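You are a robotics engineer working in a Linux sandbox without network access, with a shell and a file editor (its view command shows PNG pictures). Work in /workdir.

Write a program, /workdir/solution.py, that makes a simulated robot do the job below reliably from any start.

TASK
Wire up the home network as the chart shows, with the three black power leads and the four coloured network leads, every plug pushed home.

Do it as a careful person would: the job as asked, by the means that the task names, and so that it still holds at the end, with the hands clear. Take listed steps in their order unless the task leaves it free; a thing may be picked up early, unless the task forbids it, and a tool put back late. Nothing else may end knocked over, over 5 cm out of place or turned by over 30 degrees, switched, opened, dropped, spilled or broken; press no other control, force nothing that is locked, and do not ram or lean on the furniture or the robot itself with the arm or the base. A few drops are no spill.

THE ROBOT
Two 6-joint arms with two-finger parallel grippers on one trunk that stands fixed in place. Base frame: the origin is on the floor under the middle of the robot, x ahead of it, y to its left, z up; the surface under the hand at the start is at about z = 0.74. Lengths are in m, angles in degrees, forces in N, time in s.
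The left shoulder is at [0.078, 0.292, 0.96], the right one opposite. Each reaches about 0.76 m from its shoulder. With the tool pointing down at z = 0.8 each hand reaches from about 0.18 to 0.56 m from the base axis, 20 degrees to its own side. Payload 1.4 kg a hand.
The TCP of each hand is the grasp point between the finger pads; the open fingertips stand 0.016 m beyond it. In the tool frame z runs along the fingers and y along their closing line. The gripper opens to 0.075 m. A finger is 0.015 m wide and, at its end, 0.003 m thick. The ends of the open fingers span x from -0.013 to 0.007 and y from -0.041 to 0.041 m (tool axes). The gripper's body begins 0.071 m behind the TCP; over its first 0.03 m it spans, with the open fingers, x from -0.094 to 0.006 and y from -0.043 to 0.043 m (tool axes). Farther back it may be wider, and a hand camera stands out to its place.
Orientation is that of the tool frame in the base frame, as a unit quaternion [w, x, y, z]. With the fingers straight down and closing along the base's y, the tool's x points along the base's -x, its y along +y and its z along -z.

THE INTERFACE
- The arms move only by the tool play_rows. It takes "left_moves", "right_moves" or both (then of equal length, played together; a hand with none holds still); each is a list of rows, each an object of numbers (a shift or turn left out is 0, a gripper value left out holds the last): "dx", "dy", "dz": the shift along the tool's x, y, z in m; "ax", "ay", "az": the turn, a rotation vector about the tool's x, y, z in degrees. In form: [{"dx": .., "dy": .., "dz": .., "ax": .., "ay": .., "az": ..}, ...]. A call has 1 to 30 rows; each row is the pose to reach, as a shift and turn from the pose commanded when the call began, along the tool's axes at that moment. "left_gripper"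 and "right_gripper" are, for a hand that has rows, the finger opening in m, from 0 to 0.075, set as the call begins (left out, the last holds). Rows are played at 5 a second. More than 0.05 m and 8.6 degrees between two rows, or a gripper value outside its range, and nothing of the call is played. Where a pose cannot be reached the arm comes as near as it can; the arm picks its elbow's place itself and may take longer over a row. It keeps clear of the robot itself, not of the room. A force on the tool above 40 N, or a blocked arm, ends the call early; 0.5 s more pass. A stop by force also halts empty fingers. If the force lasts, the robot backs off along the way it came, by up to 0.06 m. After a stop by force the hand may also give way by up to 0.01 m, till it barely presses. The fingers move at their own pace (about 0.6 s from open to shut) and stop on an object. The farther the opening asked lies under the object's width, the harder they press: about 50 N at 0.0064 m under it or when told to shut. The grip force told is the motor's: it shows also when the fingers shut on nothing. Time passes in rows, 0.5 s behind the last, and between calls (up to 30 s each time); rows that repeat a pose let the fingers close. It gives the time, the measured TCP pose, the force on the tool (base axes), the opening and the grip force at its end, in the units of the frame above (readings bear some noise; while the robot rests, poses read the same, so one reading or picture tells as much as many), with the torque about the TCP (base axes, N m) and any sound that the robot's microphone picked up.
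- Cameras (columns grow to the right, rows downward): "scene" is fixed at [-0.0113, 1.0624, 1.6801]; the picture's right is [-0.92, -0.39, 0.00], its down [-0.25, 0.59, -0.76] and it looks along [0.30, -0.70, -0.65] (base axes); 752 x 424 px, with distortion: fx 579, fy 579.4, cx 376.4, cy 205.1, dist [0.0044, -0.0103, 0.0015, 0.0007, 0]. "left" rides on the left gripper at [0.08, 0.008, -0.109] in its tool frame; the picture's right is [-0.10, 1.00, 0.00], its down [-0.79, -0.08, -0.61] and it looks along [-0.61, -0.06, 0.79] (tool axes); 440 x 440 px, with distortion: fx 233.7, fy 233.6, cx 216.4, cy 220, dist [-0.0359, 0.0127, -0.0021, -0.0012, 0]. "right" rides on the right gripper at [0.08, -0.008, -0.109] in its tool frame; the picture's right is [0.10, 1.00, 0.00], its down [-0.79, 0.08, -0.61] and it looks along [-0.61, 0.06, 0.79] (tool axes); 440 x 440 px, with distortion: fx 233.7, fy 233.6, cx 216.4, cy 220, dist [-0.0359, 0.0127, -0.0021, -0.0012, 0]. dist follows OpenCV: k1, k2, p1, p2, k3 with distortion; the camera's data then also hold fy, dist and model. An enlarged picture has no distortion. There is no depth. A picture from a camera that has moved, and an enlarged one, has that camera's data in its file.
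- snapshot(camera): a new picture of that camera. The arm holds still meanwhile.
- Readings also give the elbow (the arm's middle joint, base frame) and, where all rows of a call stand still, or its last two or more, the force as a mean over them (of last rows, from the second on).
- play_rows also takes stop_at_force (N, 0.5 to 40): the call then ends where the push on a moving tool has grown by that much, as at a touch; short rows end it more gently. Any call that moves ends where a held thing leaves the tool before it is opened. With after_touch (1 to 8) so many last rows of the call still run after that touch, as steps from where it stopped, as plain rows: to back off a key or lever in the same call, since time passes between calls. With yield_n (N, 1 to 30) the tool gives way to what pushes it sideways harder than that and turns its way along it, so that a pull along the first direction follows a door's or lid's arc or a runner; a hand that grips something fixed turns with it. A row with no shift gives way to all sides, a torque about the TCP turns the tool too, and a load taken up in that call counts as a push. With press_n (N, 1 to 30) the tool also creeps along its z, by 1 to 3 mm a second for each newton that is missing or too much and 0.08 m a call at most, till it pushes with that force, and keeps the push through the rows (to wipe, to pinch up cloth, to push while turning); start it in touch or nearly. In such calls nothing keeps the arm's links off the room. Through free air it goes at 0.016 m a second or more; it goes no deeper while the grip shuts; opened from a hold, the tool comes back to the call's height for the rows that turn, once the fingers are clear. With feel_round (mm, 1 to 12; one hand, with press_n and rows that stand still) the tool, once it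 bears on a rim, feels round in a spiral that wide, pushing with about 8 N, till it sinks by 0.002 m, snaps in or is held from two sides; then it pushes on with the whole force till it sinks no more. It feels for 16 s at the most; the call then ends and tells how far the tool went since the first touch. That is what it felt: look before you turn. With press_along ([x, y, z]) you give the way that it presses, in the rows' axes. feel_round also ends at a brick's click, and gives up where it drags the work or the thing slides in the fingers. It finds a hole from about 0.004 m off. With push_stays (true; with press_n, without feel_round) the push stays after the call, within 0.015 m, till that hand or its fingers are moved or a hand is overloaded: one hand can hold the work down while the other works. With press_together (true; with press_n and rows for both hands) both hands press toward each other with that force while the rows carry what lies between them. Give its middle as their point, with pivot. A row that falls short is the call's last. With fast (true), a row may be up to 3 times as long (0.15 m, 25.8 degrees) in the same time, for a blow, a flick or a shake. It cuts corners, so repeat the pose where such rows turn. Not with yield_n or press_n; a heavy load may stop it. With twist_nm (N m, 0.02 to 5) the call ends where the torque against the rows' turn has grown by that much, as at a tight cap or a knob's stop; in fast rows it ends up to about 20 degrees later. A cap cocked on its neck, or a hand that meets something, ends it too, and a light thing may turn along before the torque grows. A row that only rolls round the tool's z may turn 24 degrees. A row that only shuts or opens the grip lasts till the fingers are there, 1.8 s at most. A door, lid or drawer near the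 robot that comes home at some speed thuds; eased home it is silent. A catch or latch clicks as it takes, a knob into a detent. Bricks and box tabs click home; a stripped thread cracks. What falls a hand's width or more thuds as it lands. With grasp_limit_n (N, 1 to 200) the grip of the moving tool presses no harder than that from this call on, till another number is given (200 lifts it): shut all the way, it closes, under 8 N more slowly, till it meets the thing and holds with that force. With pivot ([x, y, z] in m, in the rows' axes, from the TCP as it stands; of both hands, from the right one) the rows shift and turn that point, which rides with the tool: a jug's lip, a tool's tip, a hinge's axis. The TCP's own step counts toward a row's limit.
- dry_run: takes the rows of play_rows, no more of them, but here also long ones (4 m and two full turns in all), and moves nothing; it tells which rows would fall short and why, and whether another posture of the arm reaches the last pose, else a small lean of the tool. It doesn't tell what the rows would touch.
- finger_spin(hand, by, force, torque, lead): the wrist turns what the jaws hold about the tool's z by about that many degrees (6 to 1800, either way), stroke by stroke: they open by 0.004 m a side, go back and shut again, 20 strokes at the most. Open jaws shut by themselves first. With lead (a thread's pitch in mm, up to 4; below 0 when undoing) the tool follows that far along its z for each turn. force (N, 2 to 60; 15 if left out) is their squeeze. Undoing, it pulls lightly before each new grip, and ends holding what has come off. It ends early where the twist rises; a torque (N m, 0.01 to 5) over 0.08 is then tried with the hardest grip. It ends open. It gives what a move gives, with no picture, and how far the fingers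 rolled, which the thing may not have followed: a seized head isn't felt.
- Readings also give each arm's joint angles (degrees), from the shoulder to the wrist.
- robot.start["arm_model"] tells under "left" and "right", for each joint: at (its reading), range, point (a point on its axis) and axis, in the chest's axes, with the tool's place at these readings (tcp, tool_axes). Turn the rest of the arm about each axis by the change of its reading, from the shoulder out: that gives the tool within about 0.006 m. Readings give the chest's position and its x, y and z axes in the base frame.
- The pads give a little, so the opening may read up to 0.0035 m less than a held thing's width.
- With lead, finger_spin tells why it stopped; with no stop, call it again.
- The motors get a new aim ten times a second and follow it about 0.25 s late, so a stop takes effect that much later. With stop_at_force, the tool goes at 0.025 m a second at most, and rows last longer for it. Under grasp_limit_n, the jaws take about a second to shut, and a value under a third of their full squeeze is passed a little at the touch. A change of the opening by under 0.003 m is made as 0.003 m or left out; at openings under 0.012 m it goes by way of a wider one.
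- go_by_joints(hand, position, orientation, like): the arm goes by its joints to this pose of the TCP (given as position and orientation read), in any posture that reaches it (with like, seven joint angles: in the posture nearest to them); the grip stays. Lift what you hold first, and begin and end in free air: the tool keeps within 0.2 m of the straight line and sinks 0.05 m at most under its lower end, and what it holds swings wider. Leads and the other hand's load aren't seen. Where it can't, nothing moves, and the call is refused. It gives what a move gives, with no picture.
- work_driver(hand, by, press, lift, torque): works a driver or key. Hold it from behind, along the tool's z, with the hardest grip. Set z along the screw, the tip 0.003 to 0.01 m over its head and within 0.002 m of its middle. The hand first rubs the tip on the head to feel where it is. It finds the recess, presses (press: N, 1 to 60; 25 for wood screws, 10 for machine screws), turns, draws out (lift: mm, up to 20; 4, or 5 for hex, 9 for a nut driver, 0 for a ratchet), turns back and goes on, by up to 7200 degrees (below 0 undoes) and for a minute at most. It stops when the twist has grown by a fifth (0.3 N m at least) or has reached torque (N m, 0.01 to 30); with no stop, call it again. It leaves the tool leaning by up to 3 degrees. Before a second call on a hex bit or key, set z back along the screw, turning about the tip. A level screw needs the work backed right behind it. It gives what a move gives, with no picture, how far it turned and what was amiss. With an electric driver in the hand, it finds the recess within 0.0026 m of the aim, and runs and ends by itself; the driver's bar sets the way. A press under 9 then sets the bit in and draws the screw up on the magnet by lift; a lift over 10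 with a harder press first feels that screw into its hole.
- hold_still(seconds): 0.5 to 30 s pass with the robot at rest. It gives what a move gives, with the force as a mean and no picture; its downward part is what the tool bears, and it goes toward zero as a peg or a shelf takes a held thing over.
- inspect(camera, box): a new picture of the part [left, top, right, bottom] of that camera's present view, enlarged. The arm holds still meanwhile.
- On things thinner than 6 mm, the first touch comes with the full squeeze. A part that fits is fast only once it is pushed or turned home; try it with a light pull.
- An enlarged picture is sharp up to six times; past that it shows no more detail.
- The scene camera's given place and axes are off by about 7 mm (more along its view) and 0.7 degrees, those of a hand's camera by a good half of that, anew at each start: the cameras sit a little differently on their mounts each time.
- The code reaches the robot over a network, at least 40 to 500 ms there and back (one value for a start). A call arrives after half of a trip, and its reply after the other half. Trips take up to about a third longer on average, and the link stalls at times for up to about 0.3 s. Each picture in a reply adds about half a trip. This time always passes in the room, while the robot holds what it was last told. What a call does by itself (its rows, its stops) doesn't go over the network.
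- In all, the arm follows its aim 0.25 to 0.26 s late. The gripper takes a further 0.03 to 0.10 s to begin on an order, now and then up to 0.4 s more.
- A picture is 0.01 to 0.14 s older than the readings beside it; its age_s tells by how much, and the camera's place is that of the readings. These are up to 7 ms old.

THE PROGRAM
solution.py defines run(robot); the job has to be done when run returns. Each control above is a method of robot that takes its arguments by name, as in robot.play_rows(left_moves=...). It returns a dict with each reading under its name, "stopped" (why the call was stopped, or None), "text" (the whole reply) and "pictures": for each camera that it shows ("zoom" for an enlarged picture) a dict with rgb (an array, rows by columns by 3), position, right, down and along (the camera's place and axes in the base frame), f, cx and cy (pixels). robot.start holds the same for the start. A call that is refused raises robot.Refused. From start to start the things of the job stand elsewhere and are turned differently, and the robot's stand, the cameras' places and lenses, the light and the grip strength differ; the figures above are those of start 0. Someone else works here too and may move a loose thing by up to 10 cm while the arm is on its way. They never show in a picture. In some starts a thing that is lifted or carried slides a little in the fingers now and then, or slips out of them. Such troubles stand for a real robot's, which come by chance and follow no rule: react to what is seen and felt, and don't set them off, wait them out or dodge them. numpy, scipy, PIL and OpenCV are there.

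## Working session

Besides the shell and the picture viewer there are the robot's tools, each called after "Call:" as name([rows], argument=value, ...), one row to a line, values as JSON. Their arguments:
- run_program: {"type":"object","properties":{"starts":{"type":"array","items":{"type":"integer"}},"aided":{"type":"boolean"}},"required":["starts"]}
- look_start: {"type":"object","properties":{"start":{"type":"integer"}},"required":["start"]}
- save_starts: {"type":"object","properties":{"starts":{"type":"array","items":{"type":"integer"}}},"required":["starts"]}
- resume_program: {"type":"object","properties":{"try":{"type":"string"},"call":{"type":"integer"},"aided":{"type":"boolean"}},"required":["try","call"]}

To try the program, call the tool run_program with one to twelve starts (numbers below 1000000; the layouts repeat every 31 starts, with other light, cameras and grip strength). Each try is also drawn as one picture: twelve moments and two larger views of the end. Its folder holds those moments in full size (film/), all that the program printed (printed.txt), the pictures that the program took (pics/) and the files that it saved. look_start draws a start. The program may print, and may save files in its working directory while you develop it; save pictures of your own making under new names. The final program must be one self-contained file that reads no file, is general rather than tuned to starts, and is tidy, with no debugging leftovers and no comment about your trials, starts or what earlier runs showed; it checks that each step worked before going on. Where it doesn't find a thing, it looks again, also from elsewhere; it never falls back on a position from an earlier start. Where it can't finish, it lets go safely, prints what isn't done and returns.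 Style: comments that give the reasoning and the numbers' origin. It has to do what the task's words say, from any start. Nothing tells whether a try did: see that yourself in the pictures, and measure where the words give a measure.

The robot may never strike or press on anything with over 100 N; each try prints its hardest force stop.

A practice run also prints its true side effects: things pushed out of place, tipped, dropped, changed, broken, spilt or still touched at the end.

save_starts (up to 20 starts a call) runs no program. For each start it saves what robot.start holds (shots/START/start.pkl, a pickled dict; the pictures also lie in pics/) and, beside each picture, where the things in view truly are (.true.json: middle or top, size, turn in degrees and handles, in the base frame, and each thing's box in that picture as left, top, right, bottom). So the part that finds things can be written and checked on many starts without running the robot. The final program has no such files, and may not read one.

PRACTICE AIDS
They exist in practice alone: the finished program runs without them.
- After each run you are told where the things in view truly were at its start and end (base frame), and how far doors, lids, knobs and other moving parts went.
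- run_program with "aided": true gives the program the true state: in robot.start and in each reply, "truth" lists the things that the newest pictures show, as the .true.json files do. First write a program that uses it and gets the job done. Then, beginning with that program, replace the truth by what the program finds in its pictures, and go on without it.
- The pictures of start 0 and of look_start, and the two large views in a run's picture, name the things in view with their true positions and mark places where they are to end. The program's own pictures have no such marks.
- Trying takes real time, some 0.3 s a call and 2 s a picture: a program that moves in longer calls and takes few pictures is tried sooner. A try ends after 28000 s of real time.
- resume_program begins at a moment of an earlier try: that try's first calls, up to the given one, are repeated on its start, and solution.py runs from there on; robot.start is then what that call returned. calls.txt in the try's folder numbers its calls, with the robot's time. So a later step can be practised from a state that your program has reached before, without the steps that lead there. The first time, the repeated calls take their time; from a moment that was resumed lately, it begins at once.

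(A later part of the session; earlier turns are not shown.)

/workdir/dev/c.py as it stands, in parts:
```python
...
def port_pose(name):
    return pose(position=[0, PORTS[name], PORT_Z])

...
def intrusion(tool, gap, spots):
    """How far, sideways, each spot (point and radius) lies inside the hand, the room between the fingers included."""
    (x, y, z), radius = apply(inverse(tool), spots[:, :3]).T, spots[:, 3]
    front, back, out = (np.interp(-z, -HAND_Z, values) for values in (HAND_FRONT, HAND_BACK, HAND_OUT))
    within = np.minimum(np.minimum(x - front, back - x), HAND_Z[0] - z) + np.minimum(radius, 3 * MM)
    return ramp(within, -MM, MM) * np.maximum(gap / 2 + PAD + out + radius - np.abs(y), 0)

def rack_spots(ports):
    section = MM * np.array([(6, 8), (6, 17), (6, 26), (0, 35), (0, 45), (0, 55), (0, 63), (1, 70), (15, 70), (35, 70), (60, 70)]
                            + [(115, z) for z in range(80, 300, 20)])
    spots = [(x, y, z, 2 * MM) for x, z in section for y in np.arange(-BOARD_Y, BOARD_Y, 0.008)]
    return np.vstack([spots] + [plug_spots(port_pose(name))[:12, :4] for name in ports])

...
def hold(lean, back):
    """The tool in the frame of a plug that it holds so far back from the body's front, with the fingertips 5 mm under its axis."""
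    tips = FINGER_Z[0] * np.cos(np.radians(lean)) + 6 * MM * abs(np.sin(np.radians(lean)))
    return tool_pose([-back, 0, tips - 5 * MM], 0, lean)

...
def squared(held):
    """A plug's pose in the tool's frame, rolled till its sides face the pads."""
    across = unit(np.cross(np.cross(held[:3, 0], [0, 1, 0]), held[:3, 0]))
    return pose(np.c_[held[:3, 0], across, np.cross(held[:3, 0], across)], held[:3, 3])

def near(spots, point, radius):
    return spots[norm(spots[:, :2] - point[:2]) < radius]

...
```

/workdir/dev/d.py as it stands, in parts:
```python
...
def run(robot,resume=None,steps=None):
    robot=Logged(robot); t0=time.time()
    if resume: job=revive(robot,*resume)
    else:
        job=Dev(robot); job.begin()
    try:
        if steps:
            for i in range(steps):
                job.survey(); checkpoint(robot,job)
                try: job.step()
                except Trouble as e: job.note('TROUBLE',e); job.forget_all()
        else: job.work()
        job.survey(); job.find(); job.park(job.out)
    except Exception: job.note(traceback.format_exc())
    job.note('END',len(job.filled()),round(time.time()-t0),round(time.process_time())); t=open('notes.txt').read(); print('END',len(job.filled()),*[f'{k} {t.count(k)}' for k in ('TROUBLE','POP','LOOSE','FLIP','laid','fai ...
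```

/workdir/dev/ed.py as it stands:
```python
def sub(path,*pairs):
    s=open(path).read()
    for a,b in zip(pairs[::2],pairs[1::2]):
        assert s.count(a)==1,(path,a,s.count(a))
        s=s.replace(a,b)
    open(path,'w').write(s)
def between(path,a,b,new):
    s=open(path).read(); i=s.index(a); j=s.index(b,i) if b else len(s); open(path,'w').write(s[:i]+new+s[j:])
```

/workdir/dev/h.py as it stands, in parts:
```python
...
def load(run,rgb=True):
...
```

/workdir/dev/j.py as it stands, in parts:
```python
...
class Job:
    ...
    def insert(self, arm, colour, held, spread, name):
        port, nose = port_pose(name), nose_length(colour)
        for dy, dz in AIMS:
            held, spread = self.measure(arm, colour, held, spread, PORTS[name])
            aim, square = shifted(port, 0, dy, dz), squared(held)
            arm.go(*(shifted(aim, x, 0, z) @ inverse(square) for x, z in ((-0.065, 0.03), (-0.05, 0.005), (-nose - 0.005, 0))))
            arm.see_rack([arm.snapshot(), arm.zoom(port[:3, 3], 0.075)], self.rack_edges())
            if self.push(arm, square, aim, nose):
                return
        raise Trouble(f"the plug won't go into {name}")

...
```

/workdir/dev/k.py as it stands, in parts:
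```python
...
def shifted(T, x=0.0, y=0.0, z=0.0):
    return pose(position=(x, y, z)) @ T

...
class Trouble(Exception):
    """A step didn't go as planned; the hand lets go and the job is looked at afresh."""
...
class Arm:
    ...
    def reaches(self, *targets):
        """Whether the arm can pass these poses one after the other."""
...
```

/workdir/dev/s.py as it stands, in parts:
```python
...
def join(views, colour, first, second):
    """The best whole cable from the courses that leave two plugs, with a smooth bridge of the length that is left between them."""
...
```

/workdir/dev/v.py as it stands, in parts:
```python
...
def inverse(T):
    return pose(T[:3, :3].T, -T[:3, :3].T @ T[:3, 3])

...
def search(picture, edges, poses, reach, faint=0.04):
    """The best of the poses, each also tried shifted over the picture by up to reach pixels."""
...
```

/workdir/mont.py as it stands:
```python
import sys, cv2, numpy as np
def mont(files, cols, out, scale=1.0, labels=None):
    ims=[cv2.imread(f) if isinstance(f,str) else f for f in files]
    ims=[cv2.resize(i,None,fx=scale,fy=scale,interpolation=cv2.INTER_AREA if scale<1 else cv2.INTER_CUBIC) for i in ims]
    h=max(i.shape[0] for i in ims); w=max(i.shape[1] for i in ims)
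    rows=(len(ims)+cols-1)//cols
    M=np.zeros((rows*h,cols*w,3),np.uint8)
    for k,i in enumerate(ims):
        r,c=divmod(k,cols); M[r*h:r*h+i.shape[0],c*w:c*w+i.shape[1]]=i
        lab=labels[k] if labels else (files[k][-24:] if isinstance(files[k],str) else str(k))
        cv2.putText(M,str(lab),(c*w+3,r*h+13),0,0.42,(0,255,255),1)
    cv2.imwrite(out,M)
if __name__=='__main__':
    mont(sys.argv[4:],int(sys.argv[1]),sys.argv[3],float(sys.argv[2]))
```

View /workdir/tmp/a.png

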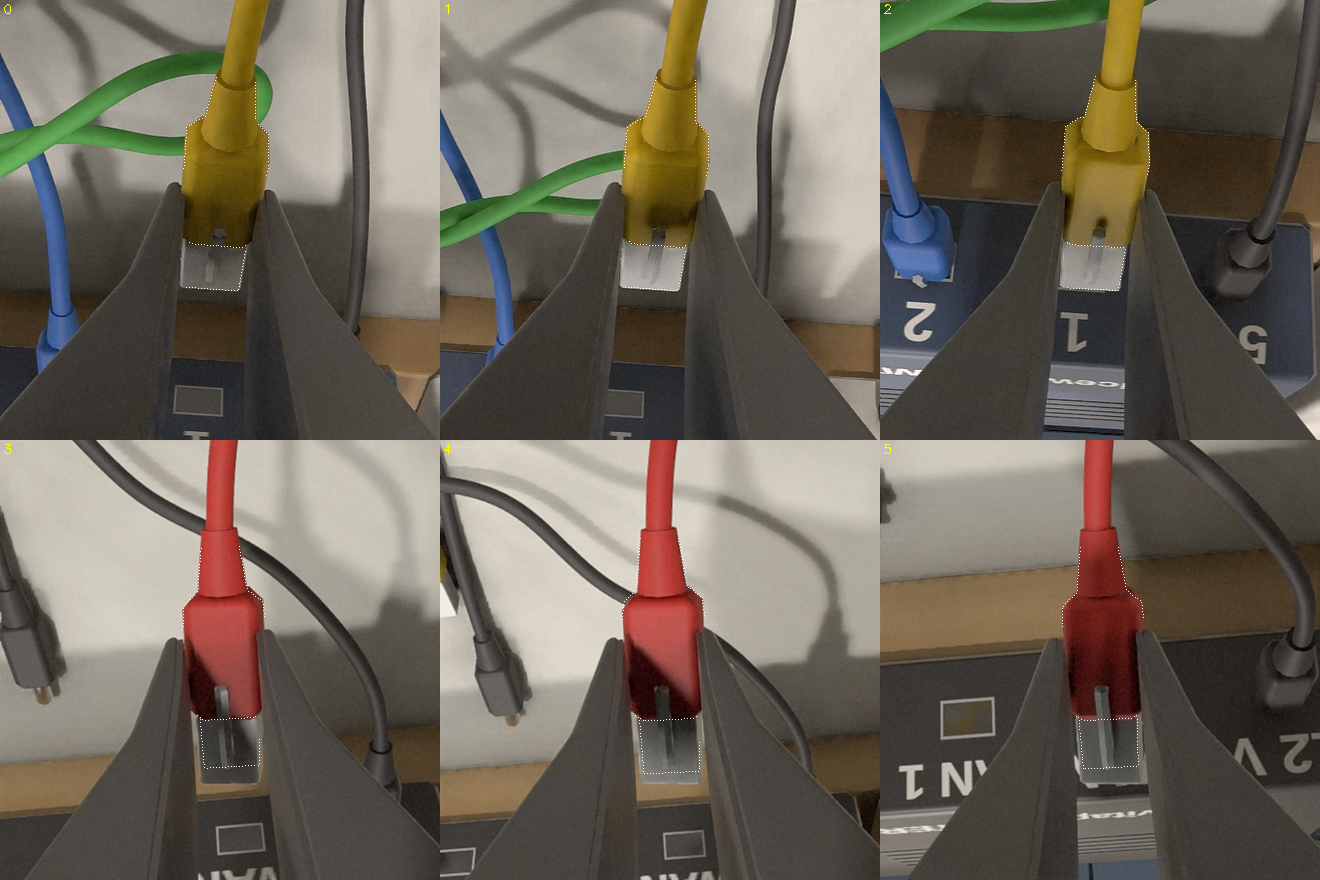

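```bash
cd /workdir/dev; cat > t31.py <<'E'
from d import *
hard=near(rack_spots([]),port_pose('switch 1')[:3,3],0.2)
for lean in (10,15,20,27,35,45,55,65):
    print(lean,[int(intrusion(port_pose('switch 1')@hold(lean,b*MM),0.013,hard).any()) for b in (10,12,14,16,18,20,23,26)])
E
python t31.py; cat > /tmp/e.py <<'E'
from ed import *
sub('j.py','''            aim, square = shifted(port, 0, dy, dz), squared(held)
''','''            aim, square = shifted(port, 0, dy, dz), squared(held)
            home = aim @ inverse(square)
            if intrusion(shifted(home, -2 * MM), arm.gap, rack_spots([])).any() or not arm.reaches(shifted(home, 0.01)):
                raise Trouble(f"the {colour} plug has slid too far in the fingers")
''')
E
PYTHONPATH=. python /tmp/e.py; python -c "import d"
```

```text
10 [1, 1, 1, 1, 1, 1, 1, 0]
15 [1, 1, 1, 1, 1, 1, 0, 0]
20 [1, 1, 1, 1, 1, 1, 0, 0]
27 [1, 1, 1, 1, 1, 0, 0, 0]
35 [1, 1, 1, 1, 1, 0, 0, 0]
45 [1, 1, 1, 1, 0, 0, 0, 0]
55 [1, 1, 1, 1, 0, 0, 0, 0]
65 [1, 1, 1, 1, 1, 0, 0, 0]
```

```bash
cd /workdir/runs; python - <<'E'
import glob,re,numpy as np
R=[]
for f in glob.glob('02[0-6]_*/notes.txt'):
    last=None
    for l in open(f):
        if '  plug' in l:
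            m=re.search(r'hand \[(.*?)\]\[(.*?)\] ([\d.]+)',l); last=[float(x) for x in (m[1]+' '+m[2]+' '+m[3]).split()]
        elif ' push ' in l and last: R.append(last+['HOME' in l])
R=np.array(R); np.set_printoptions(suppress=True,linewidth=160,precision=2)
for ok in (1,0):
    r=R[R[:,-1]==ok]; print(ok,len(r)); print(np.percentile(r[:,[0,2,4,6]],[0,2,10,50,90,98,100],axis=0).T)
print(R[(R[:,0]<-2.5)][:,[0,2,4,6,7]])
E
sed -i 's/intrusion(shifted(home, -2 \* MM)/intrusion(shifted(home, -4 * MM)/' ../dev/j.py
```

```text
1 69
[[-2.2  -1.06 -0.32  0.3   1.4   4.25  6.7 ]
 [-1.3  -1.06 -0.9   0.1   1.02  3.26  4.1 ]
 [-4.8  -2.66 -0.6   0.6   1.6   9.3  13.8 ]
 [ 0.67  0.7   0.79  0.94  1.    1.    1.  ]]
0 18
[[-2.1  -2.03 -1.62  1.2   2.25  2.73  2.8 ]
 [-5.4  -5.26 -5.    0.95  6.76  7.73  7.8 ]
 [-8.3  -8.03 -6.59 -2.65  4.32  4.6   4.6 ]
 [ 0.24  0.26  0.31  0.85  0.93  0.95  0.96]]
[]
```

Call:
run_program(starts=[18,9,6,5,25,27,28,30])

```text
start 18: the program ran to its end; ended at 1363 s after 916 calls; force stops 1, the hardest at 44 N; side effects: none; picture: runs/027_start18/film.png
truly, at the start (base frame, m): network lead middle [0.321, 0.236, 0.743]; network plug middle [0.422, 0.273, 0.746], turned -85.0 degrees; network plug middle [0.428, 0.219, 0.746], turned -85.0 degrees; power lead middle [0.319, 0.142, 0.743]; power plug middle [0.425, 0.158, 0.746], turned -96.0 degrees; power plug middle [0.419, 0.105, 0.746], turned -96.0 degrees; power lead middle [0.354, 0.016, 0.743]; power plug middle [0.458, 0.044, 0.746], turned -90.0 degrees; power plug middle [0.458, -0.011, 0.746], turned -90.0 degrees; network lead middle [0.295, 0.001, 0.745]; network plug middle [0.399, 0.033, 0.746], turned -87.0 degrees; network plug middle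 [0.4, -0.021, 0.746], turned -87.0 degrees; power lead middle [0.266, -0.127, 0.743]; power plug middle [0.353, -0.066, 0.746], turned -70.0 degrees; power plug middle [0.372, -0.117, 0.746], turned -70.0 degrees; network lead middle [0.273, -0.302, 0.743]
truly, at the end (base frame, m): network lead middle [0.4, 0.172, 0.766]; network plug middle [0.497, 0.242, 0.785], turned -90.0 degrees; network plug middle [0.497, 0.101, 0.785], turned -90.0 degrees; power lead middle [0.411, 0.032, 0.765]; power plug middle [0.495, 0.141, 0.785], turned -89.0 degrees; power plug middle [0.495, -0.074, 0.785], turned -91.0 degrees; power lead middle [0.417, 0.082, 0.769]; power plug middle [0.495, 0.201, 0.785], turned -88.0 degrees; power plug middle [0.494, -0.036, 0.785], turned -93.0 degrees; network lead middle [0.412, -0.094, 0.774]; network plug middle [0.497, 0.019, 0.785], turned -90.0 degrees; network plug middle [0.496, -0.207, 0.785], turned -90.0 degrees; power lead middle [0.395, -0.142, 0.765]; power plug middle [0.495, -0.112, 0.785], turned -90.0 degrees; power plug middle [0.495, -0.169, 0.785], turned -89.0 degrees; network lead middle [0.398, -0.314, 0.767]
END 14 TROUBLE 2 FLIP 2 laid 5

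start 9: the program ran to its end; ended at 1536 s after 1083 calls; force stops 0; side effects: none; picture: runs/027_start9/film.png
truly, at the start (base frame, m): network lead middle [0.361, 0.282, 0.743]; network plug middle [0.452, 0.336, 0.746], turned -72.0 degrees; network plug middle [0.468, 0.289, 0.746], turned -73.0 degrees; power lead middle [0.404, 0.19, 0.743]; power plug middle [0.509, 0.207, 0.746], turned -91.0 degrees; power plug middle [0.505, 0.153, 0.746], turned -98.0 degrees; power lead middle [0.41, 0.05, 0.743]; power plug middle [0.501, 0.107, 0.746], turned -71.0 degrees; power plug middle [0.517, 0.055, 0.746], turned -74.0 degrees; network lead middle [0.354, -0.031, 0.744]; network plug middle [0.458, -0.033, 0.746], turned 96.0 degrees; network plug middle [0.441, -0.075, 0.748], turned 55.0 degrees; power lead middle [0.403, -0.176, 0.743]; power plug middle [0.5, -0.132, 0.746], turned -80.0 degrees; power plug middle [0.509, -0.186, 0.746], turned -80.0 degrees; network lead middle [0.298, -0.215, 0.747]
truly, at the end (base frame, m): network lead middle [0.448, 0.22, 0.772]; network plug middle [0.547, 0.292, 0.785], turned -90.0 degrees; network plug middle [0.547, 0.151, 0.785], turned -90.0 degrees; power lead middle [0.465, 0.092, 0.769]; power plug middle [0.545, -0.024, 0.785], turned -91.0 degrees; power lead middle [0.467, 0.128, 0.769]; power plug middle [0.545, 0.252, 0.785], turned -89.0 degrees; power plug middle [0.545, 0.014, 0.785], turned -91.0 degrees; network lead middle [0.463, -0.046, 0.77]; network plug middle [0.546, 0.068, 0.785], turned -89.0 degrees; power lead middle [0.445, -0.09, 0.763]; power plug middle [0.545, -0.062, 0.785], turned -90.0 degrees; power plug middle [0.544, -0.119, 0.785], turned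 -89.0 degrees; network lead middle [0.45, -0.252, 0.777]; network plug middle [0.546, -0.334, 0.785], turned -90.0 degrees; network lead middle [0.443, -0.265, 0.775]
END 14 TROUBLE 5 FLIP 2 laid 4 failed 2

start 6: the program ran to its end; ended at 2027 s after 1333 calls; force stops 1, the hardest at 40 N; side effects: none; picture: runs/027_start6/film.png
truly, at the start (base frame, m): network lead middle [0.405, 0.259, 0.763]; network plug middle [0.488, 0.324, 0.75], turned -142.0 degrees; network plug middle [0.506, 0.275, 0.748], turned 12.0 degrees; power lead middle [0.402, 0.289, 0.746]; power plug middle [0.491, 0.228, 0.747], turned -138.0 degrees; power plug middle [0.447, 0.194, 0.746], turned -138.0 degrees; power lead middle [0.383, 0.04, 0.743]; power plug middle [0.453, 0.119, 0.746], turned -55.0 degrees; power plug middle [0.485, 0.075, 0.746], turned -55.0 degrees; network lead middle [0.398, -0.008, 0.754]; network plug middle [0.503, 0.016, 0.746], turned -106.0 degrees; network plug middle [0.488, -0.035, 0.746], turned -106.0 degrees; power lead middle [0.306, -0.045, 0.743]; power plug middle [0.408, -0.014, 0.746], turned -85.0 degrees; power plug middle [0.411, -0.068, 0.746], turned -89.0 degrees; network lead middle [0.397, -0.266, 0.743]
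truly, at the end (base frame, m): network lead middle [0.449, 0.219, 0.781]; network plug middle [0.547, 0.292, 0.785], turned -90.0 degrees; network plug middle [0.547, 0.151, 0.785], turned -90.0 degrees; power lead middle [0.469, 0.131, 0.77]; power plug middle [0.545, 0.252, 0.785], turned 5.0 degrees; power plug middle [0.545, 0.014, 0.785], turned -90.0 degrees; power lead middle [0.459, 0.083, 0.776]; power plug middle [0.545, 0.191, 0.785], turned -90.0 degrees; power plug middle [0.545, -0.024, 0.785], turned -90.0 degrees; network lead middle [0.468, -0.05, 0.769]; network plug middle [0.546, 0.068, 0.785], turned -87.0 degrees; network plug middle [0.546, -0.157, 0.785], turned -91.0 degrees; power lead middle [0.443, -0.093, 0.769]; power plug middle [0.545, -0.062, 0.785], turned -89.0 degrees; power plug middle [0.544, -0.119, 0.785], turned -89.0 degrees; network lead middle [0.448, -0.264, 0.768]
END 13 TROUBLE 13 FLIP 2 laid 6 failed 1

start 5: the program ran to its end; ended at 1284 s after 806 calls; force stops 0; side effects: none; picture: runs/027_start5/film.png
truly, at the start (base frame, m): network lead middle [0.324, 0.278, 0.743]; network plug middle [0.426, 0.309, 0.746], turned -86.0 degrees; network plug middle [0.43, 0.256, 0.746], turned -87.0 degrees; power lead middle [0.336, 0.2, 0.743]; power plug middle [0.443, 0.203, 0.746], turned -104.0 degrees; power plug middle [0.43, 0.15, 0.746], turned -104.0 degrees; power lead middle [0.32, 0.099, 0.743]; power plug middle [0.426, 0.099, 0.746], turned -105.0 degrees; power plug middle [0.413, 0.046, 0.746], turned -105.0 degrees; network lead middle [0.285, -0.019, 0.743]; network plug middle [0.389, 0.01, 0.746], turned -89.0 degrees; network plug middle [0.389, -0.044, 0.746],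 turned -89.0 degrees; power lead middle [0.318, -0.117, 0.743]; power plug middle [0.423, -0.096, 0.746], turned -93.0 degrees; power plug middle [0.42, -0.15, 0.746], turned -93.0 degrees; network lead middle [0.318, -0.245, 0.743]
truly, at the end (base frame, m): network lead middle [0.4, 0.222, 0.767]; network plug middle [0.497, 0.292, 0.785], turned -90.0 degrees; network plug middle [0.496, 0.151, 0.785], turned -90.0 degrees; power lead middle [0.41, 0.082, 0.769]; power plug middle [0.495, 0.19, 0.785], turned -88.0 degrees; power plug middle [0.495, -0.024, 0.785], turned -91.0 degrees; power lead middle [0.416, 0.132, 0.772]; power plug middle [0.495, 0.252, 0.785], turned -91.0 degrees; power plug middle [0.495, 0.014, 0.785], turned -90.0 degrees; network lead middle [0.412, -0.044, 0.775]; network plug middle [0.497, 0.069, 0.785], turned -90.0 degrees; network plug middle [0.496, -0.157, 0.785], turned -90.0 degrees; power lead middle [0.394, -0.09, 0.764]; power plug middle [0.495, -0.062, 0.785], turned -90.0 degrees; power plug middle [0.495, -0.119, 0.785], turned -89.0 degrees; network lead middle [0.398, -0.264, 0.769]
END 14 TROUBLE 1 laid 1 failed 1

start 25: the program ran to its end; ended at 1581 s after 856 calls; force stops 0; side effects: none; picture: runs/027_start25/film.png
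truly, at the start (base frame, m): network lead middle [0.298, 0.336, 0.743]; network plug middle [0.406, 0.345, 0.746], turned -100.0 degrees; network plug middle [0.396, 0.292, 0.746], turned -100.0 degrees; power lead middle [0.259, 0.167, 0.743]; power plug middle [0.352, 0.22, 0.746], turned -75.0 degrees; power plug middle [0.366, 0.168, 0.746], turned -75.0 degrees; power lead middle [0.308, -0.001, 0.743]; power plug middle [0.4, 0.052, 0.746], turned -73.0 degrees; power plug middle [0.415, 0.0, 0.746], turned -73.0 degrees; network lead middle [0.273, -0.074, 0.745]; network plug middle [0.35, 0.005, 0.746], turned -59.0 degrees; network plug middle [0.381, -0.056, 0.746], turned -64.0 degrees; power lead middle [0.252, -0.102, 0.744]; power plug middle [0.358, -0.119, 0.746], turned -113.0 degrees; power plug middle [0.336, -0.167, 0.746], turned -113.0 degrees; network lead middle [0.303, -0.19, 0.743]
truly, at the end (base frame, m): network lead middle [0.349, 0.222, 0.769]; network plug middle [0.446, 0.292, 0.785], turned -90.0 degrees; network plug middle [0.447, 0.151, 0.785], turned -90.0 degrees; power lead middle [0.36, 0.084, 0.77]; power plug middle [0.444, 0.191, 0.785], turned -90.0 degrees; power plug middle [0.445, -0.024, 0.785], turned -90.0 degrees; power lead middle [0.369, 0.131, 0.763]; power plug middle [0.444, 0.252, 0.785], turned -88.0 degrees; power plug middle [0.445, 0.014, 0.785], turned -92.0 degrees; network lead middle [0.364, -0.041, 0.77]; network plug middle [0.446, 0.069, 0.785], turned -89.0 degrees; network plug middle [0.446, -0.157, 0.785], turned -91.0 degrees; power lead middle [0.359, -0.076, 0.767]; power plug middle [0.445, -0.119, 0.785], turned 90.0 degrees; power plug middle [0.445, -0.062, 0.785], turned 90.0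 degrees; network lead middle [0.349, -0.265, 0.766]
END 14 TROUBLE 2 laid 1

start 27: the program ran to its end; ended at 1118 s after 797 calls; force stops 0; side effects: none; picture: runs/027_start27/film.png
truly, at the start (base frame, m): network lead middle [0.264, 0.296, 0.746]; network plug middle [0.335, 0.375, 0.746], turned -57.0 degrees; network plug middle [0.363, 0.337, 0.746], turned -53.0 degrees; power lead middle [0.268, 0.262, 0.743]; power plug middle [0.373, 0.262, 0.746], turned -104.0 degrees; power plug middle [0.366, 0.222, 0.746], turned -98.0 degrees; power lead middle [0.309, 0.105, 0.743]; power plug middle [0.408, 0.144, 0.746], turned -83.0 degrees; power plug middle [0.415, 0.09, 0.746], turned -83.0 degrees; network lead middle [0.258, -0.006, 0.743]; network plug middle [0.347, 0.054, 0.746], turned -70.0 degrees; network plug middle [0.365, 0.003, 0.746], turned -70.0 degrees; power lead middle [0.299, -0.095, 0.743]; power plug middle [0.395, -0.048, 0.746], turned -78.0 degrees; power plug middle [0.406, -0.101, 0.746], turned -78.0 degrees; network lead middle [0.246, -0.142, 0.745]
truly, at the end (base frame, m): network lead middle [0.35, 0.271, 0.764]; network plug middle [0.446, 0.342, 0.785], turned -88.0 degrees; network plug middle [0.446, 0.201, 0.785], turned -90.0 degrees; power lead middle [0.361, 0.13, 0.764]; power plug middle [0.444, 0.24, 0.785], turned -87.0 degrees; power plug middle [0.445, 0.026, 0.785], turned -91.0 degrees; power lead middle [0.37, 0.181, 0.767]; power plug middle [0.445, 0.302, 0.785], turned -90.0 degrees; power plug middle [0.445, 0.064, 0.785], turned -91.0 degrees; network lead middle [0.361, 0.007, 0.774]; network plug middle [0.446, 0.119, 0.785], turned -90.0 degrees; network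 plug middle [0.446, -0.106, 0.785], turned -92.0 degrees; power lead middle [0.345, -0.037, 0.764]; power plug middle [0.445, -0.012, 0.785], turned -90.0 degrees; power plug middle [0.445, -0.069, 0.785], turned -90.0 degrees; network lead middle [0.348, -0.215, 0.766]
END 14 TROUBLE 1 laid 2

start 28: the program ran to its end; ended at 4508 s after 2738 calls; force stops 1, the hardest at 40 N; side effects: none; picture: runs/027_start28/film.png
truly, at the start (base frame, m): network lead middle [0.347, 0.278, 0.743]; network plug middle [0.44, 0.332, 0.746], turned -74.0 degrees; network plug middle [0.455, 0.28, 0.746], turned -74.0 degrees; power lead middle [0.37, 0.202, 0.743]; power plug middle [0.48, 0.213, 0.746], turned -92.0 degrees; power plug middle [0.464, 0.166, 0.746], turned -97.0 degrees; power lead middle [0.4, 0.107, 0.743]; power plug middle [0.505, 0.106, 0.746], turned -101.0 degrees; power plug middle [0.495, 0.057, 0.746], turned -106.0 degrees; network lead middle [0.375, 0.017, 0.743]; network plug middle [0.482, 0.003, 0.746], turned -112.0 degrees; network plug middle [0.462, -0.047, 0.746], turned -112.0 degrees; power lead middle [0.418, -0.064, 0.747]; power plug middle [0.518, -0.062, 0.746], turned -98.0 degrees; power plug middle [0.511, -0.116, 0.746], turned -98.0 degrees; network lead middle [0.35, -0.167, 0.743]
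truly, at the end (base frame, m): network lead middle [0.447, 0.221, 0.779]; network plug middle [0.546, 0.291, 0.785], turned -89.0 degrees; network plug middle [0.546, 0.151, 0.785], turned -90.0 degrees; power lead middle [0.483, 0.051, 0.764]; power plug middle [0.41, 0.101, 0.751], turned -89.0 degrees; power plug middle [0.496, -0.003, 0.748], turned 97.0 degrees; power lead middle [0.468, -0.011, 0.772]; power plug middle [0.435, 0.031, 0.756], turned 38.0 degrees; power plug middle [0.545, -0.062, 0.785], turned -98.0 degrees; network lead middle [0.415, 0.108, 0.749]; network plug middle [0.434, 0.058, 0.752], turned -113.0 degrees; network plug middle [0.449, -0.003, 0.746], turned -158.0 degrees; power lead middle [0.373, -0.116, 0.756]; power plug middle [0.272, -0.084, 0.649], turned 41.0 degrees; power plug middle [0.545, -0.119, 0.785], turned -90.0 degrees; network lead middle [0.447, -0.266, 0.767]
END 9 TROUBLE 22 POP 4 LOOSE 5 laid 15 failed 3

start 30: the program ran to its end; ended at 2403 s after 1605 calls; force stops 1, the hardest at 40 N; side effects: none; picture: runs/027_start30/film.png
truly, at the start (base frame, m): network lead middle [0.375, 0.434, 0.743]; network plug middle [0.482, 0.423, 0.746], turned -111.0 degrees; network plug middle [0.463, 0.372, 0.746], turned -111.0 degrees; power lead middle [0.326, 0.253, 0.743]; power plug middle [0.433, 0.259, 0.746], turned -101.0 degrees; power plug middle [0.423, 0.206, 0.746], turned -101.0 degrees; power lead middle [0.358, 0.171, 0.743]; power plug middle [0.465, 0.167, 0.746], turned -107.0 degrees; power plug middle [0.45, 0.115, 0.746], turned -107.0 degrees; network lead middle [0.344, 0.02, 0.744]; network plug middle [0.445, 0.056, 0.746], turned -85.0 degrees; network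 plug middle [0.452, 0.003, 0.746], turned -85.0 degrees; power lead middle [0.263, -0.013, 0.743]; power plug middle [0.357, 0.037, 0.746], turned -77.0 degrees; power plug middle [0.37, -0.016, 0.746], turned -77.0 degrees; network lead middle [0.351, -0.226, 0.743]
truly, at the end (base frame, m): network lead middle [0.399, 0.277, 0.768]; network plug middle [0.496, 0.342, 0.785], turned -89.0 degrees; network plug middle [0.496, 0.201, 0.785], turned -92.0 degrees; power lead middle [0.413, 0.147, 0.773]; power plug middle [0.495, 0.241, 0.785], turned -90.0 degrees; power plug middle [0.495, 0.026, 0.785], turned -91.0 degrees; power lead middle [0.408, 0.193, 0.758]; power plug middle [0.495, 0.302, 0.785], turned -90.0 degrees; power plug middle [0.489, 0.105, 0.747], turned -93.0 degrees; network lead middle [0.413, 0.006, 0.77]; network plug middle [0.496, 0.119, 0.785], turned -89.0 degrees; network plug middle [0.496, -0.107, 0.785], turned -91.0 degrees; power lead middle [0.394, -0.042, 0.767]; power plug middle [0.495, -0.012, 0.785], turned -89.0 degrees; power plug middle [0.495, -0.069, 0.785], turned -90.0 degrees; network lead middle [0.399, -0.213, 0.764]
END 12 TROUBLE 16 laid 6
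```

```bash
cd /workdir/runs; cat > ../dev/brief.py <<'E'
import sys,re
# compact notes: python brief.py run [from] [to]
run=sys.argv[1]; a=int(sys.argv[2]) if len(sys.argv)>2 else 0; b=int(sys.argv[3]) if len(sys.argv)>3 else 99999
out=''
for l in open(f'/workdir/runs/{run}/notes.txt'):
    if not l.startswith('#'): out+='\n'+l.rstrip(); continue
    n=int(l.split()[0][1:]); w=l.split()[1:]
    if not a<=n<=b or not w: continue
    k=w[0]
    if k=='PLAN':
        m=re.match(r'#\d+ PLAN (\w+) (\w+ \w+) (\w+) (\S+) (\S+) other (\S+)',l); out+=f'\n{n} {m[1]} {m[2]} {m[3][0]} {m[4]} {m[5]}'+('' if ',45|' in m[6] else ' o'+m[6])
    elif k=='push': out+=' HOME' if w[1]=='HOME' else f' miss{w[2]}'
    elif k=='shift': out+=' shift '+' '.join(re.sub(r'[\[\].]','',x) if i>1 else x for i,x in enumerate(w[1:]))
    elif k=='laid': out+=' laid'
    elif k=='shut': out+=f' g{float(w[1])*1e3:.1f}'
    elif k=='TROUBLE': out+=f' !{n} '+' '.join(w[1:])[:60]
    elif k in('FLIP','DRAG','POP','LOOSE','END','SWING','Traceback'): out+=f'\n{n} '+' '.join(w)
    elif k=='find' and w[1]=='black': out+=f'\n  (find {" ".join(w[2:])})'
print(out.replace('  ',' '))
E
python ../dev/brief.py 027_start6; python ../dev/brief.py 027_start30 0 1000; python ../dev/brief.py 027_start28 0 1300
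```

```text
 !81 a yellow plug isn't where it was seen
82 SWING
124 FLIP red [] 0.33 left [-190. 263. 67.] [-245. 380. 23.] g2.8 laid
149 FLIP red [] 0.24 left [-236. 405. 18.] [-305. 257. 23.] g2.8 laid
180 blue switch 2 r 0.0 (-54,-199,6|9,0) o(-43,-251,6|10,-1) g12.9 HOME
220 blue wall LOFT r 0.0 (-38,-252,7|-22,0) g12.9 HOME
258 green switch 3 r 0.99 (-98,-323,6|-41,1) o(-131,-357,6|-39,-0) shift 0.4 right -170 -257 18 022 -168 -273 18 g2.8 !268 stopped in row 24 (right hand): the held thing left the tool
297 yellow router LAN2 l 0.0 (-44,38,6|-13,-0) o(-61,-15,6|-16,-0) g12.9 miss24 HOME !356 the arm fell short of its aim
385 yellow switch 1 r 0.0 (-51,-17,6|-39,0) g12.9 HOME
431 black backup 12V l 0.64 (-62,101,6|33,0) o(-95,144,6|33,-0) shift 0.23 left -99 77 18 00 -160 69 18 g2.1 laid
451 black modem 9V l 0.0 (-63,248,6|-72,-0) o(-96,238,6|-98,-0) g10.9 HOME
490 black backup 9V l 0.0 (-76,220,6|-39,-27) g15.4 HOME
532 black switch 5V r 0.0 (-131,-48,6|-7,-0) o(-79,-47,6|-18,-5) g10.9 HOME
577 black backup 5V r 0.0 (-77,-36,7|15,1) g10.9 HOME
623 red modem LAN l 0.0 (-149,345,6|14,-0) o(-158,196,7|-7,0) g12.9 HOME
662 red router WAN l 0.0 (-151,191,6|-60,0) g12.6 HOME
700 black backup 12V l 0.0 (-120,52,6|-25,0) o(-128,121,6|18,-0) g10.9 HOME
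740 black router 12V l 0.0 (-124,124,6|67,-0) g10.9 HOME
785 green wall STUDY r 0.0 (-87,-384,6|-22,0) o(-88,-307,8|-23,1) g12.6 HOME
824 green switch 3 r 8.88 (-56,-322,6|-78,-0) shift 0.4 right -87 -229 18 022 -137 -230 18 g3.2 laid
847 green switch 3 r 0.0 (-40,-235,6|-11,0) g14.7 !864 the fingers didn't shut on the plug's sides
894 green switch 3 r 0.5 (-37,-232,6|-9,1) g16.1 !908 the fingers didn't shut on the plug's sides
938 green switch 3 r 1.0 (-37,-231,6|-9,1) g15.7 !951 the fingers didn't shut on the plug's sides
981 green switch 3 r 1.5 (-37,-229,7|-8,1) shift 0.1 right -90 -221 18 004 -108 -245 18 g2.8 laid
1003 green switch 3 r 0.0 (-54,-222,6|4,0) g15.7 !1018 the fingers didn't shut on the plug's sides
1048 green switch 3 r 0.5 (-55,-221,6|4,-0) g16.4 !1063 the fingers didn't shut on the plug's sides
1093 green switch 3 r 1.0 (-53,-220,6|5,-1) g16.4 !1107 the fingers didn't shut on the plug's sides
1137 green switch 3 r 1.5 (-54,-220,6|6,0) shift 0.07 right -98 -224 18 003 -120 -236 18 g2.8 laid
1158 green switch 3 r 0.0 (-77,-213,6|22,0) g16.1 !1172 the fingers didn't shut on the plug's sides
1202 green switch 3 r 0.5 (-80,-214,9|23,0) g15.7 !1216 the fingers didn't shut on the plug's sides
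1246 green switch 3 r 1.0 (-79,-215,10|20,3) g16.4 !1261 the fingers didn't shut on the plug's sides
1291 green switch 3 r 1.5 (-78,-213,9|20,0) g15.4 !1306 the fingers didn't shut on the plug's sides
1333 END 13 1617 267

88 blue switch 2 r 0.0 (-71,-177,6|30,0) o(-44,-224,6|31,-0) g12.5 HOME
125 blue wall LOFT r 0.0 (-24,-230,6|-9,1) g12.5 HOME
168 yellow router LAN2 l 0.0 (-52,28,6|4,0) o(-46,-26,6|5,-0) g12.9 HOME
217 yellow switch 1 r 0.0 (-62,-15,6|-37,1) g12.9 HOME
260 black switch 5V r 0.0 (-125,-43,6|13,-0) o(-138,10,6|12,0) g10.6 HOME
302 black backup 5V r 0.59 (-135,17,7|67,1) g10.9 HOME
343 black router 12V l 0.0 (-64,229,7|-11,1) o(-74,176,6|-11,-0) g10.6 HOME
381 black backup 12V l 0.12 (-63,166,6|-14,-1) g10.6 HOME
424 red modem LAN l 0.0 (-17,392,6|-18,-5) o(-35,342,6|-20,-1) g12.9 HOME
459 red router WAN N inf (-21,339,6|38,-6) shift 0.58 left -96 278 18 029 -128 290 18 g3.3 laid
480 red router WAN l 0.0 (-34,247,6|-18,-0) g12.9 HOME
523 green wall STUDY r 0.0 (-118,-355,6|40,0) o(-152,-313,6|40,-0) g12.9 HOME
559 green switch 3 N inf (-163,-289,13|-135,-2) shift 1.92 right -80 -183 58 144 -169 -303 18 g3.3 laid
579 green switch 3 N inf (-169,-392,24|-131,17) shift 0.34 right -133 -345 18 009 -196 -288 18 g3.0 laid
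602 green switch 3 r 0.0 (-192,-341,10|-90,0) !610 a green plug isn't where it was seen
640 green switch 3 r 0.5 (-195,-341,16|-89,0) !648 a green plug isn't where it was seen
678 green switch 3 r 1.0 (-192,-340,10|-87,-1) g13.2 !710 stopped in row 20 (right hand): the force on the tool passed
740 green switch 3 r 0.03 (-148,-304,12|-62,0) g16.8 !755 the fingers didn't shut on the plug's sides
785 green switch 3 r 0.5 (-149,-304,13|-63,0) g16.8 !800 the fingers didn't shut on the plug's sides
830 green switch 3 r 1.02 (-148,-304,12|-60,-2) g16.8 !844 the fingers didn't shut on the plug's sides
870 black modem 9V l 0.23 (-37,138,6|-16,0) o(-46,87,6|-13,0) g10.6 HOME
 (find [(1.13)] 0.27)
918 green switch 3 r 1.5 (-149,-303,14|-60,-0) shift 0.18 right -171 -265 24 003 -200 -279 18 g2.3 laid
 (find [(1.13)] 0.27)
 (find [(1.22)] 0.01)
963 green switch 3 r 0.25 (-199,-303,11|-90,-0) g16.8 !977 the fingers didn't shut on the plug's sides
 !82 a yellow plug isn't where it was seen !115 a yellow plug isn't where it was seen !148 a yellow plug isn't where it was seen !181 a yellow plug isn't where it was seen
220 black router 12V l 0.0 (-65,235,6|-2,0) o(-83,188,6|-5,0) g10.7 HOME
261 black backup 12V l 0.0 (-61,173,6|-9,1) g10.7 HOME
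311 red modem LAN l 0.0 (-107,355,6|14,-0) o(-94,303,6|16,0) g12.6 HOME
349 red router WAN l 0.12 (-12,285,6|7,-0) g13.0 HOME
396 black backup 9V l 0.0 (-52,77,6|-16,0) o(-40,126,6|-13,1) g10.7 HOME
 (find [(1.49), (1.35)] 0.17)
437 black modem 9V l 0.0 (-16,127,7|-7,1) g10.7 HOME
483 blue switch 2 r 0.0 (-96,-110,6|4,0) o(-91,-164,6|5,-0) g12.8 HOME
524 blue wall LOFT N inf (-11,-169,7|28,2) shift 0.41 right -92 -208 18 018 -120 -201 18 g3.2 laid
547 blue wall LOFT r 0.0 (-44,-244,6|-22,0) g12.6 HOME
585 black switch 5V r 0.0 (-37,-95,6|-9,-0) o(-27,-44,6|-13,-1) g10.7 miss12 !622 the black plug doesn't sit in the fingers as it should
648 black switch 5V r 0.0 (-73,-102,6|-22,-0) o(-28,-44,6|-14,-1) g10.7 HOME
 (find [(1.41)] 0.2)
689 black backup 5V r 0.0 (-29,-43,6|-12,-6) !698 a black plug isn't where it was seen
 (find [(1.25)] 0.12)
724 black backup 5V r 0.5 (-27,-42,6|-11,-2) !733 a black plug isn't where it was seen
 (find [(1.21)] 0.02)
 (find [(1.22)] 0.11)
784 black backup 5V r 2.34 (-156,-96,8|-57,4) shift 0.43 right -156 -22 18 021 -220 -92 18 g2.1 laid
 (find [(0.88)] 0.02)
 (find [(0.93)] 0.0)
835 black backup 5V l 3.44 (-111,158,12|63,10) shift 2.69 left -129 114 19 021 -83 111 19 g2.3 laid
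 (find [(0.82)] 0.1)
 (find [(0.82)] 0.15)
882 black backup 5V r 2.31 (-121,187,22|93,-2) shift 4.06 left -120 109 31 073 -116 83 19 !888 a black plug isn't where it was seen
 (find [(0.7)] 0.05)
 (find [(0.87)] 0.0)
939 black backup 5V l 1.13 (-83,181,25|70,5) !945 a black plug isn't where it was seen
 (find [(0.74)] 0.02)
 (find [(0.77)] 0.15)
996 black backup 5V N inf (-117,144,27|128,2) shift 3.73 left -92 112 36 014 -196 -38 19 g1.9 laid
1006 POP
1034 LOOSE modem 9V
1034 LOOSE backup 9V
 (find [(0.98), (1.29)] 0.06)
 (find [(0.87), (1.47)] 0.02)
1084 black backup 5V r 2.16 (-169,62,7|81,-2) shift 0.5 left -187 -35 26 024 -208 -108 18 g0.0 !1094 the fingers didn't shut on the cable
 (find [(0.85), (1.43)] 0.02)
 (find [(0.84), (1.43)] 0.03)
1149 green wall STUDY r 0.0 (-55,-343,6|-7,0) o(-47,-291,6|-10,-4) g12.6 HOME
 (find [(0.86), (1.43)] 0.0)
 (find [(0.98), (1.27)] 0.01)
1209 green switch 3 N inf (-34,-293,12|-41,5) shift 0.37 right -112 -234 18 023 -168 -263 18 g3.2 laid !1220 the arm fell short of its aim
 (find [(0.84), (1.43)] 0.01)
 (find [(0.97), (1.28)] 0.0)
1274 green switch 3 r 1.69 (-52,-197,8|29,2) shift 0.14 right -106 -229 18 007 -116 -245 18 g2.9 laid
 (find [(0.94), (1.27)] 0.06)
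```

```bash
cd /workdir/runs; p(){ grep "  plug" $1/notes.txt | awk -v a=$2 -v b=$3 '{n=substr($1,2)+0; if(n>=a&&n<=b) print}' | sed 's/hand.*\] //' | cut -c1-150; }; p 027_start6 72 82; p 027_start6 845 910; p 027_start30 600 760;  p 027_start28 72 116; p 027_start28 600 622;  p 027_start28 689 735
```

```text
#75   plug [-39.7 297.4   6.9][14.   3.4 89.5] 0.99 latch 0.04
#78   plug [-58.7 348.    7.7][ 38.1 -12.2  89.3] 0.97 latch 0.00
#81   plug [-46.5  32.9   6.5][-20.1  -0.   -1.6] 0.01 latch 0.01
#847   plug [ -38.5 -236.     6.2][-13.4   0.7 -19.4] 0.91 latch 0.91
#850   plug [ -37.8 -235.8    7.1][-13.4   2.2 -22.4] 0.9 latch 0.53
#853   plug [ -37.8 -236.     7.6][-13.3   2.  -22.3] 0.91 latch 0.03
#894   plug [ -37.5 -233.     6.2][-11.8   0.8 -24.5] 0.93 latch 0.93
#897   plug [ -36.9 -233.     7.3][-11.4   1.1 -24.9] 0.87 latch 0.47
#900   plug [ -37.  -233.     7.5][-11.7   1.  -24.2] 0.92 latch 0.02
#602   plug [-191.  -339.9    4.1][-83.3 -17.6  -1.2] 0.95 latch 0.56
#605   plug [-197.6 -343.7    9.4][-78.7  -5.1  -0.6] 0.52 latch 0.48
#608   plug [-196.1 -342.3    9.9][-79.   -6.   -0.7] 0.38 latch -0.00
#640   plug [-192.5 -340.1    7.3][-82.5 -19.5  -0.7] 0.95 latch 0.68
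#643   plug [-198. -342.   17.][-81.   -1.   -5.1] 0.47 latch 0.00
#646   plug [-197.2 -340.9   18. ][-80.8  -1.   -3.2] 0.33 latch 0.00
#678   plug [-191.2 -340.2    4.4][-83.  -18.1  -1.7] 0.94 latch 0.63
#681   plug [-197.3 -344.1    6.4][-80.6 -22.   -1.5] 0.96 latch 0.01
#684   plug [-195.5 -343.7    4. ][-80.9 -22.1  -2.3] 0.95 latch 0.00
#693   plug [ -88.3 -215.2   73.4][ -1.5 -28.   -0.8] 0.91
#740   plug [-147.  -303.4    9.6][-57.7  -9.   41.7] 0.93 latch 0.85
#743   plug [-146.9 -306.1   10.3][-57.1  -8.4  44. ] 0.89 latch 0.04
#746   plug [-146.9 -305.9   10.3][-57.2  -8.7  43.9] 0.91 latch 0.01
#76   plug [ -54.6 -342.1    5.9][-7.7 -0.4  0.2] 0.94 latch 0.94
#79   plug [ -93.8 -109.2    6.2][ 3.9  0.4 -0.2] 0.98 latch 0.91
#82   plug [-66.5  26.6   5.4][-19.9  -0.9 -22.7] 0.04 latch 0.01
#111   plug [-90.2 303.2   5.9][15.6 -0.  -0.3] 0.96 latch 0.95
#115   plug [-64.5  28.3   4.4][-15.1  -0.6 -43.7] 0.02 latch 0.01
#602   plug [-84.6 -97.1  76.5][ -0.8 -30.7  -0.1] 0.68
#615   plug [-86.7 -98.4  75.8][ -0.3 -29.5  -0.2] 0.56
#617   plug [-130.4  -98.    83.2][  0.2 -21.8   0.1] 0.29
#619   plug [-40.6 -97.   66. ][ 0.1 11.4  0.1] 0.48
#693   plug [-27.3 -40.2   8.2][-6.2  3.6 19.4] 0.6
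#696   plug [-27.7 -39.9   8.6][-6.8  2.7 -3.3] 0.33
#728   plug [-27.1 -40.4   7.4][-6.6  2.5 21.6] 0.54
#731   plug [-26.4 -41.    8. ][-5.5  4.1 -3.1] 0.34
```

```bash
cd /workdir/runs; rm -f ../tmp/a.png; python ../mont.py 5 0.6 ../tmp/a.png 027_start6/plug_{0081,0847,0853}.jpg 027_start30/plug_{0605,0608,0693,0740,0746}.jpg 027_start28/plug_{0082,0115,0602,0615,0617,0693,0696}.jpg
```

```text
(no output)
```

View /workdir/tmp/a.png

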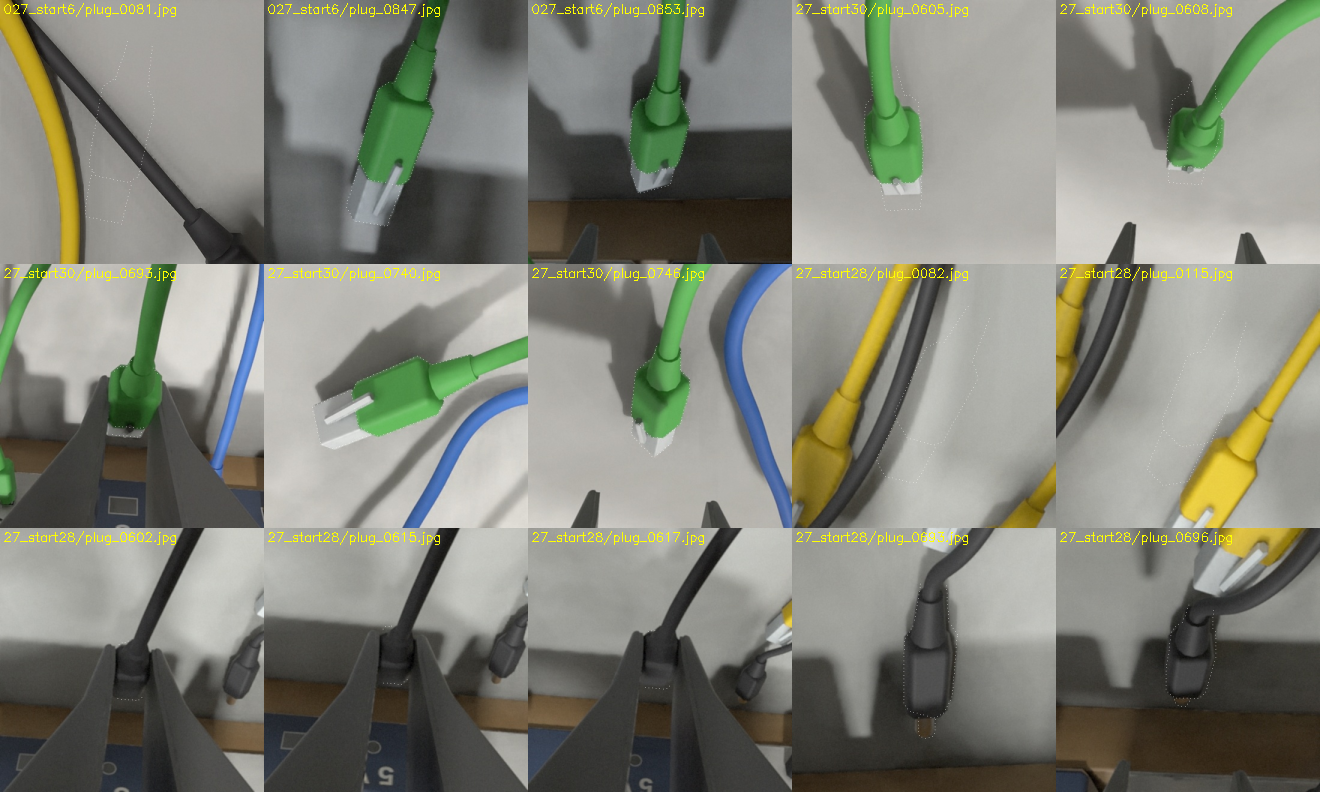

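```bash
cd /workdir/runs/027_start28; grep -E "find|TROUBLE" notes.txt | head -12; python - <<'E'
import cv2,sys,glob
sys.path.insert(0,'/workdir')
from mont import mont
fs=sorted(glob.glob('top_*'))[:6]
mont([cv2.imread(f)[:300,200:700] for f in fs],3,'/workdir/tmp/a.png',1,fs)
E
cd ../../dev; python - <<'E'
from h import load
import numpy as np
for run,a,b in (('027_start30',703,711),):
    L=load('/workdir/runs/'+run,False)
    for n in range(a,b):
        name,kw,r=L[n]; print(n,name,len(kw.get('right_moves',[])),r.get('right_position'),r.get('right_force'),r.get('heard'),r.get('stopped'))
import glob
for run in ('027_start18','027_start6','027_start28'):
    L=load('/workdir/runs/'+run,False)
    for n,(name,kw,r) in enumerate(L):
        if r.get('stopped') and 'force' in r['stopped']:
            s='left' if 'left_moves' in kw else 'right'; print(run,n,len(kw[s+'_moves']),L[n-1][2].get(s+'_position'),r[s+'_position'],r[s+'_finger_gap'],r['stopped'][:150])
E
```

```text
#82 TROUBLE a yellow plug isn't where it was seen
#115 TROUBLE a yellow plug isn't where it was seen
#148 TROUBLE a yellow plug isn't where it was seen
#181 TROUBLE a yellow plug isn't where it was seen
#437 find black [(1.49), (1.35)] 0.17
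#524 find blue [(1.58)] 0.3
#544 find blue [(1.59)] 0.3
#622 TROUBLE the black plug doesn't sit in the fingers as it should
#689 find black [(1.41)] 0.2
#698 TROUBLE a black plug isn't where it was seen
#724 find black [(1.25)] 0.12
#733 TROUBLE a black plug isn't where it was seen
703 play_rows 3 [0.4813, -0.1812, 0.7982] [-18.2, -1.9, 2.4] None None
704 play_rows 3 [0.4821, -0.1811, 0.7981] [-20.4, -1.0, 3.1] None None
705 play_rows 3 [0.4829, -0.1812, 0.7984] [-22.0, -1.0, 1.7] None None
706 play_rows 3 [0.4838, -0.1815, 0.7985] [-25.7, -1.8, 1.7] None None
707 play_rows 3 [0.4672, -0.1846, 0.7915] [-1.5, 0.1, -1.1] None stopped in row 3 (right hand): the arm was blocked; the commanded pose is now the measured one
708 play_rows 20 [0.3473, -0.2556, 0.7581] [-0.6, 1.0, 2.1] None stopped in row 20 (right hand): the force on the tool passed its limit at 40 N (the readings are from after the stop); the commanded pose is now the measured one
709 play_rows 3 [0.3483, -0.2542, 0.7583] [-0.5, 1.5, 0.6] None None
710 play_rows 4 [0.3464, -0.2569, 0.8471] [0.5, 0.7, -2.5] None None
027_start18 767 4 [0.3926, -0.3121, 0.7701] [0.3928, -0.312, 0.7678] 0.0216 stopped in row 3 (right hand): the force on the tool passed its limit at 44 N (the readings are from after the stop); the commanded pose is now the me
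027_start6 82 18 None [0.4922, 0.0214, 0.8044] 0.0749 stopped in row 1 (left hand): the force on the tool passed its limit at 40 N (the readings are from after the stop); the commanded pose is now the mea
027_start28 2135 30 [0.4701, -0.0462, 0.7655] [0.4477, -0.0061, 0.844] 0.0015 stopped in row 21 (right hand): the force on the tool passed its limit at 40 N (the readings are from after the stop); the commanded pose is now the m
```

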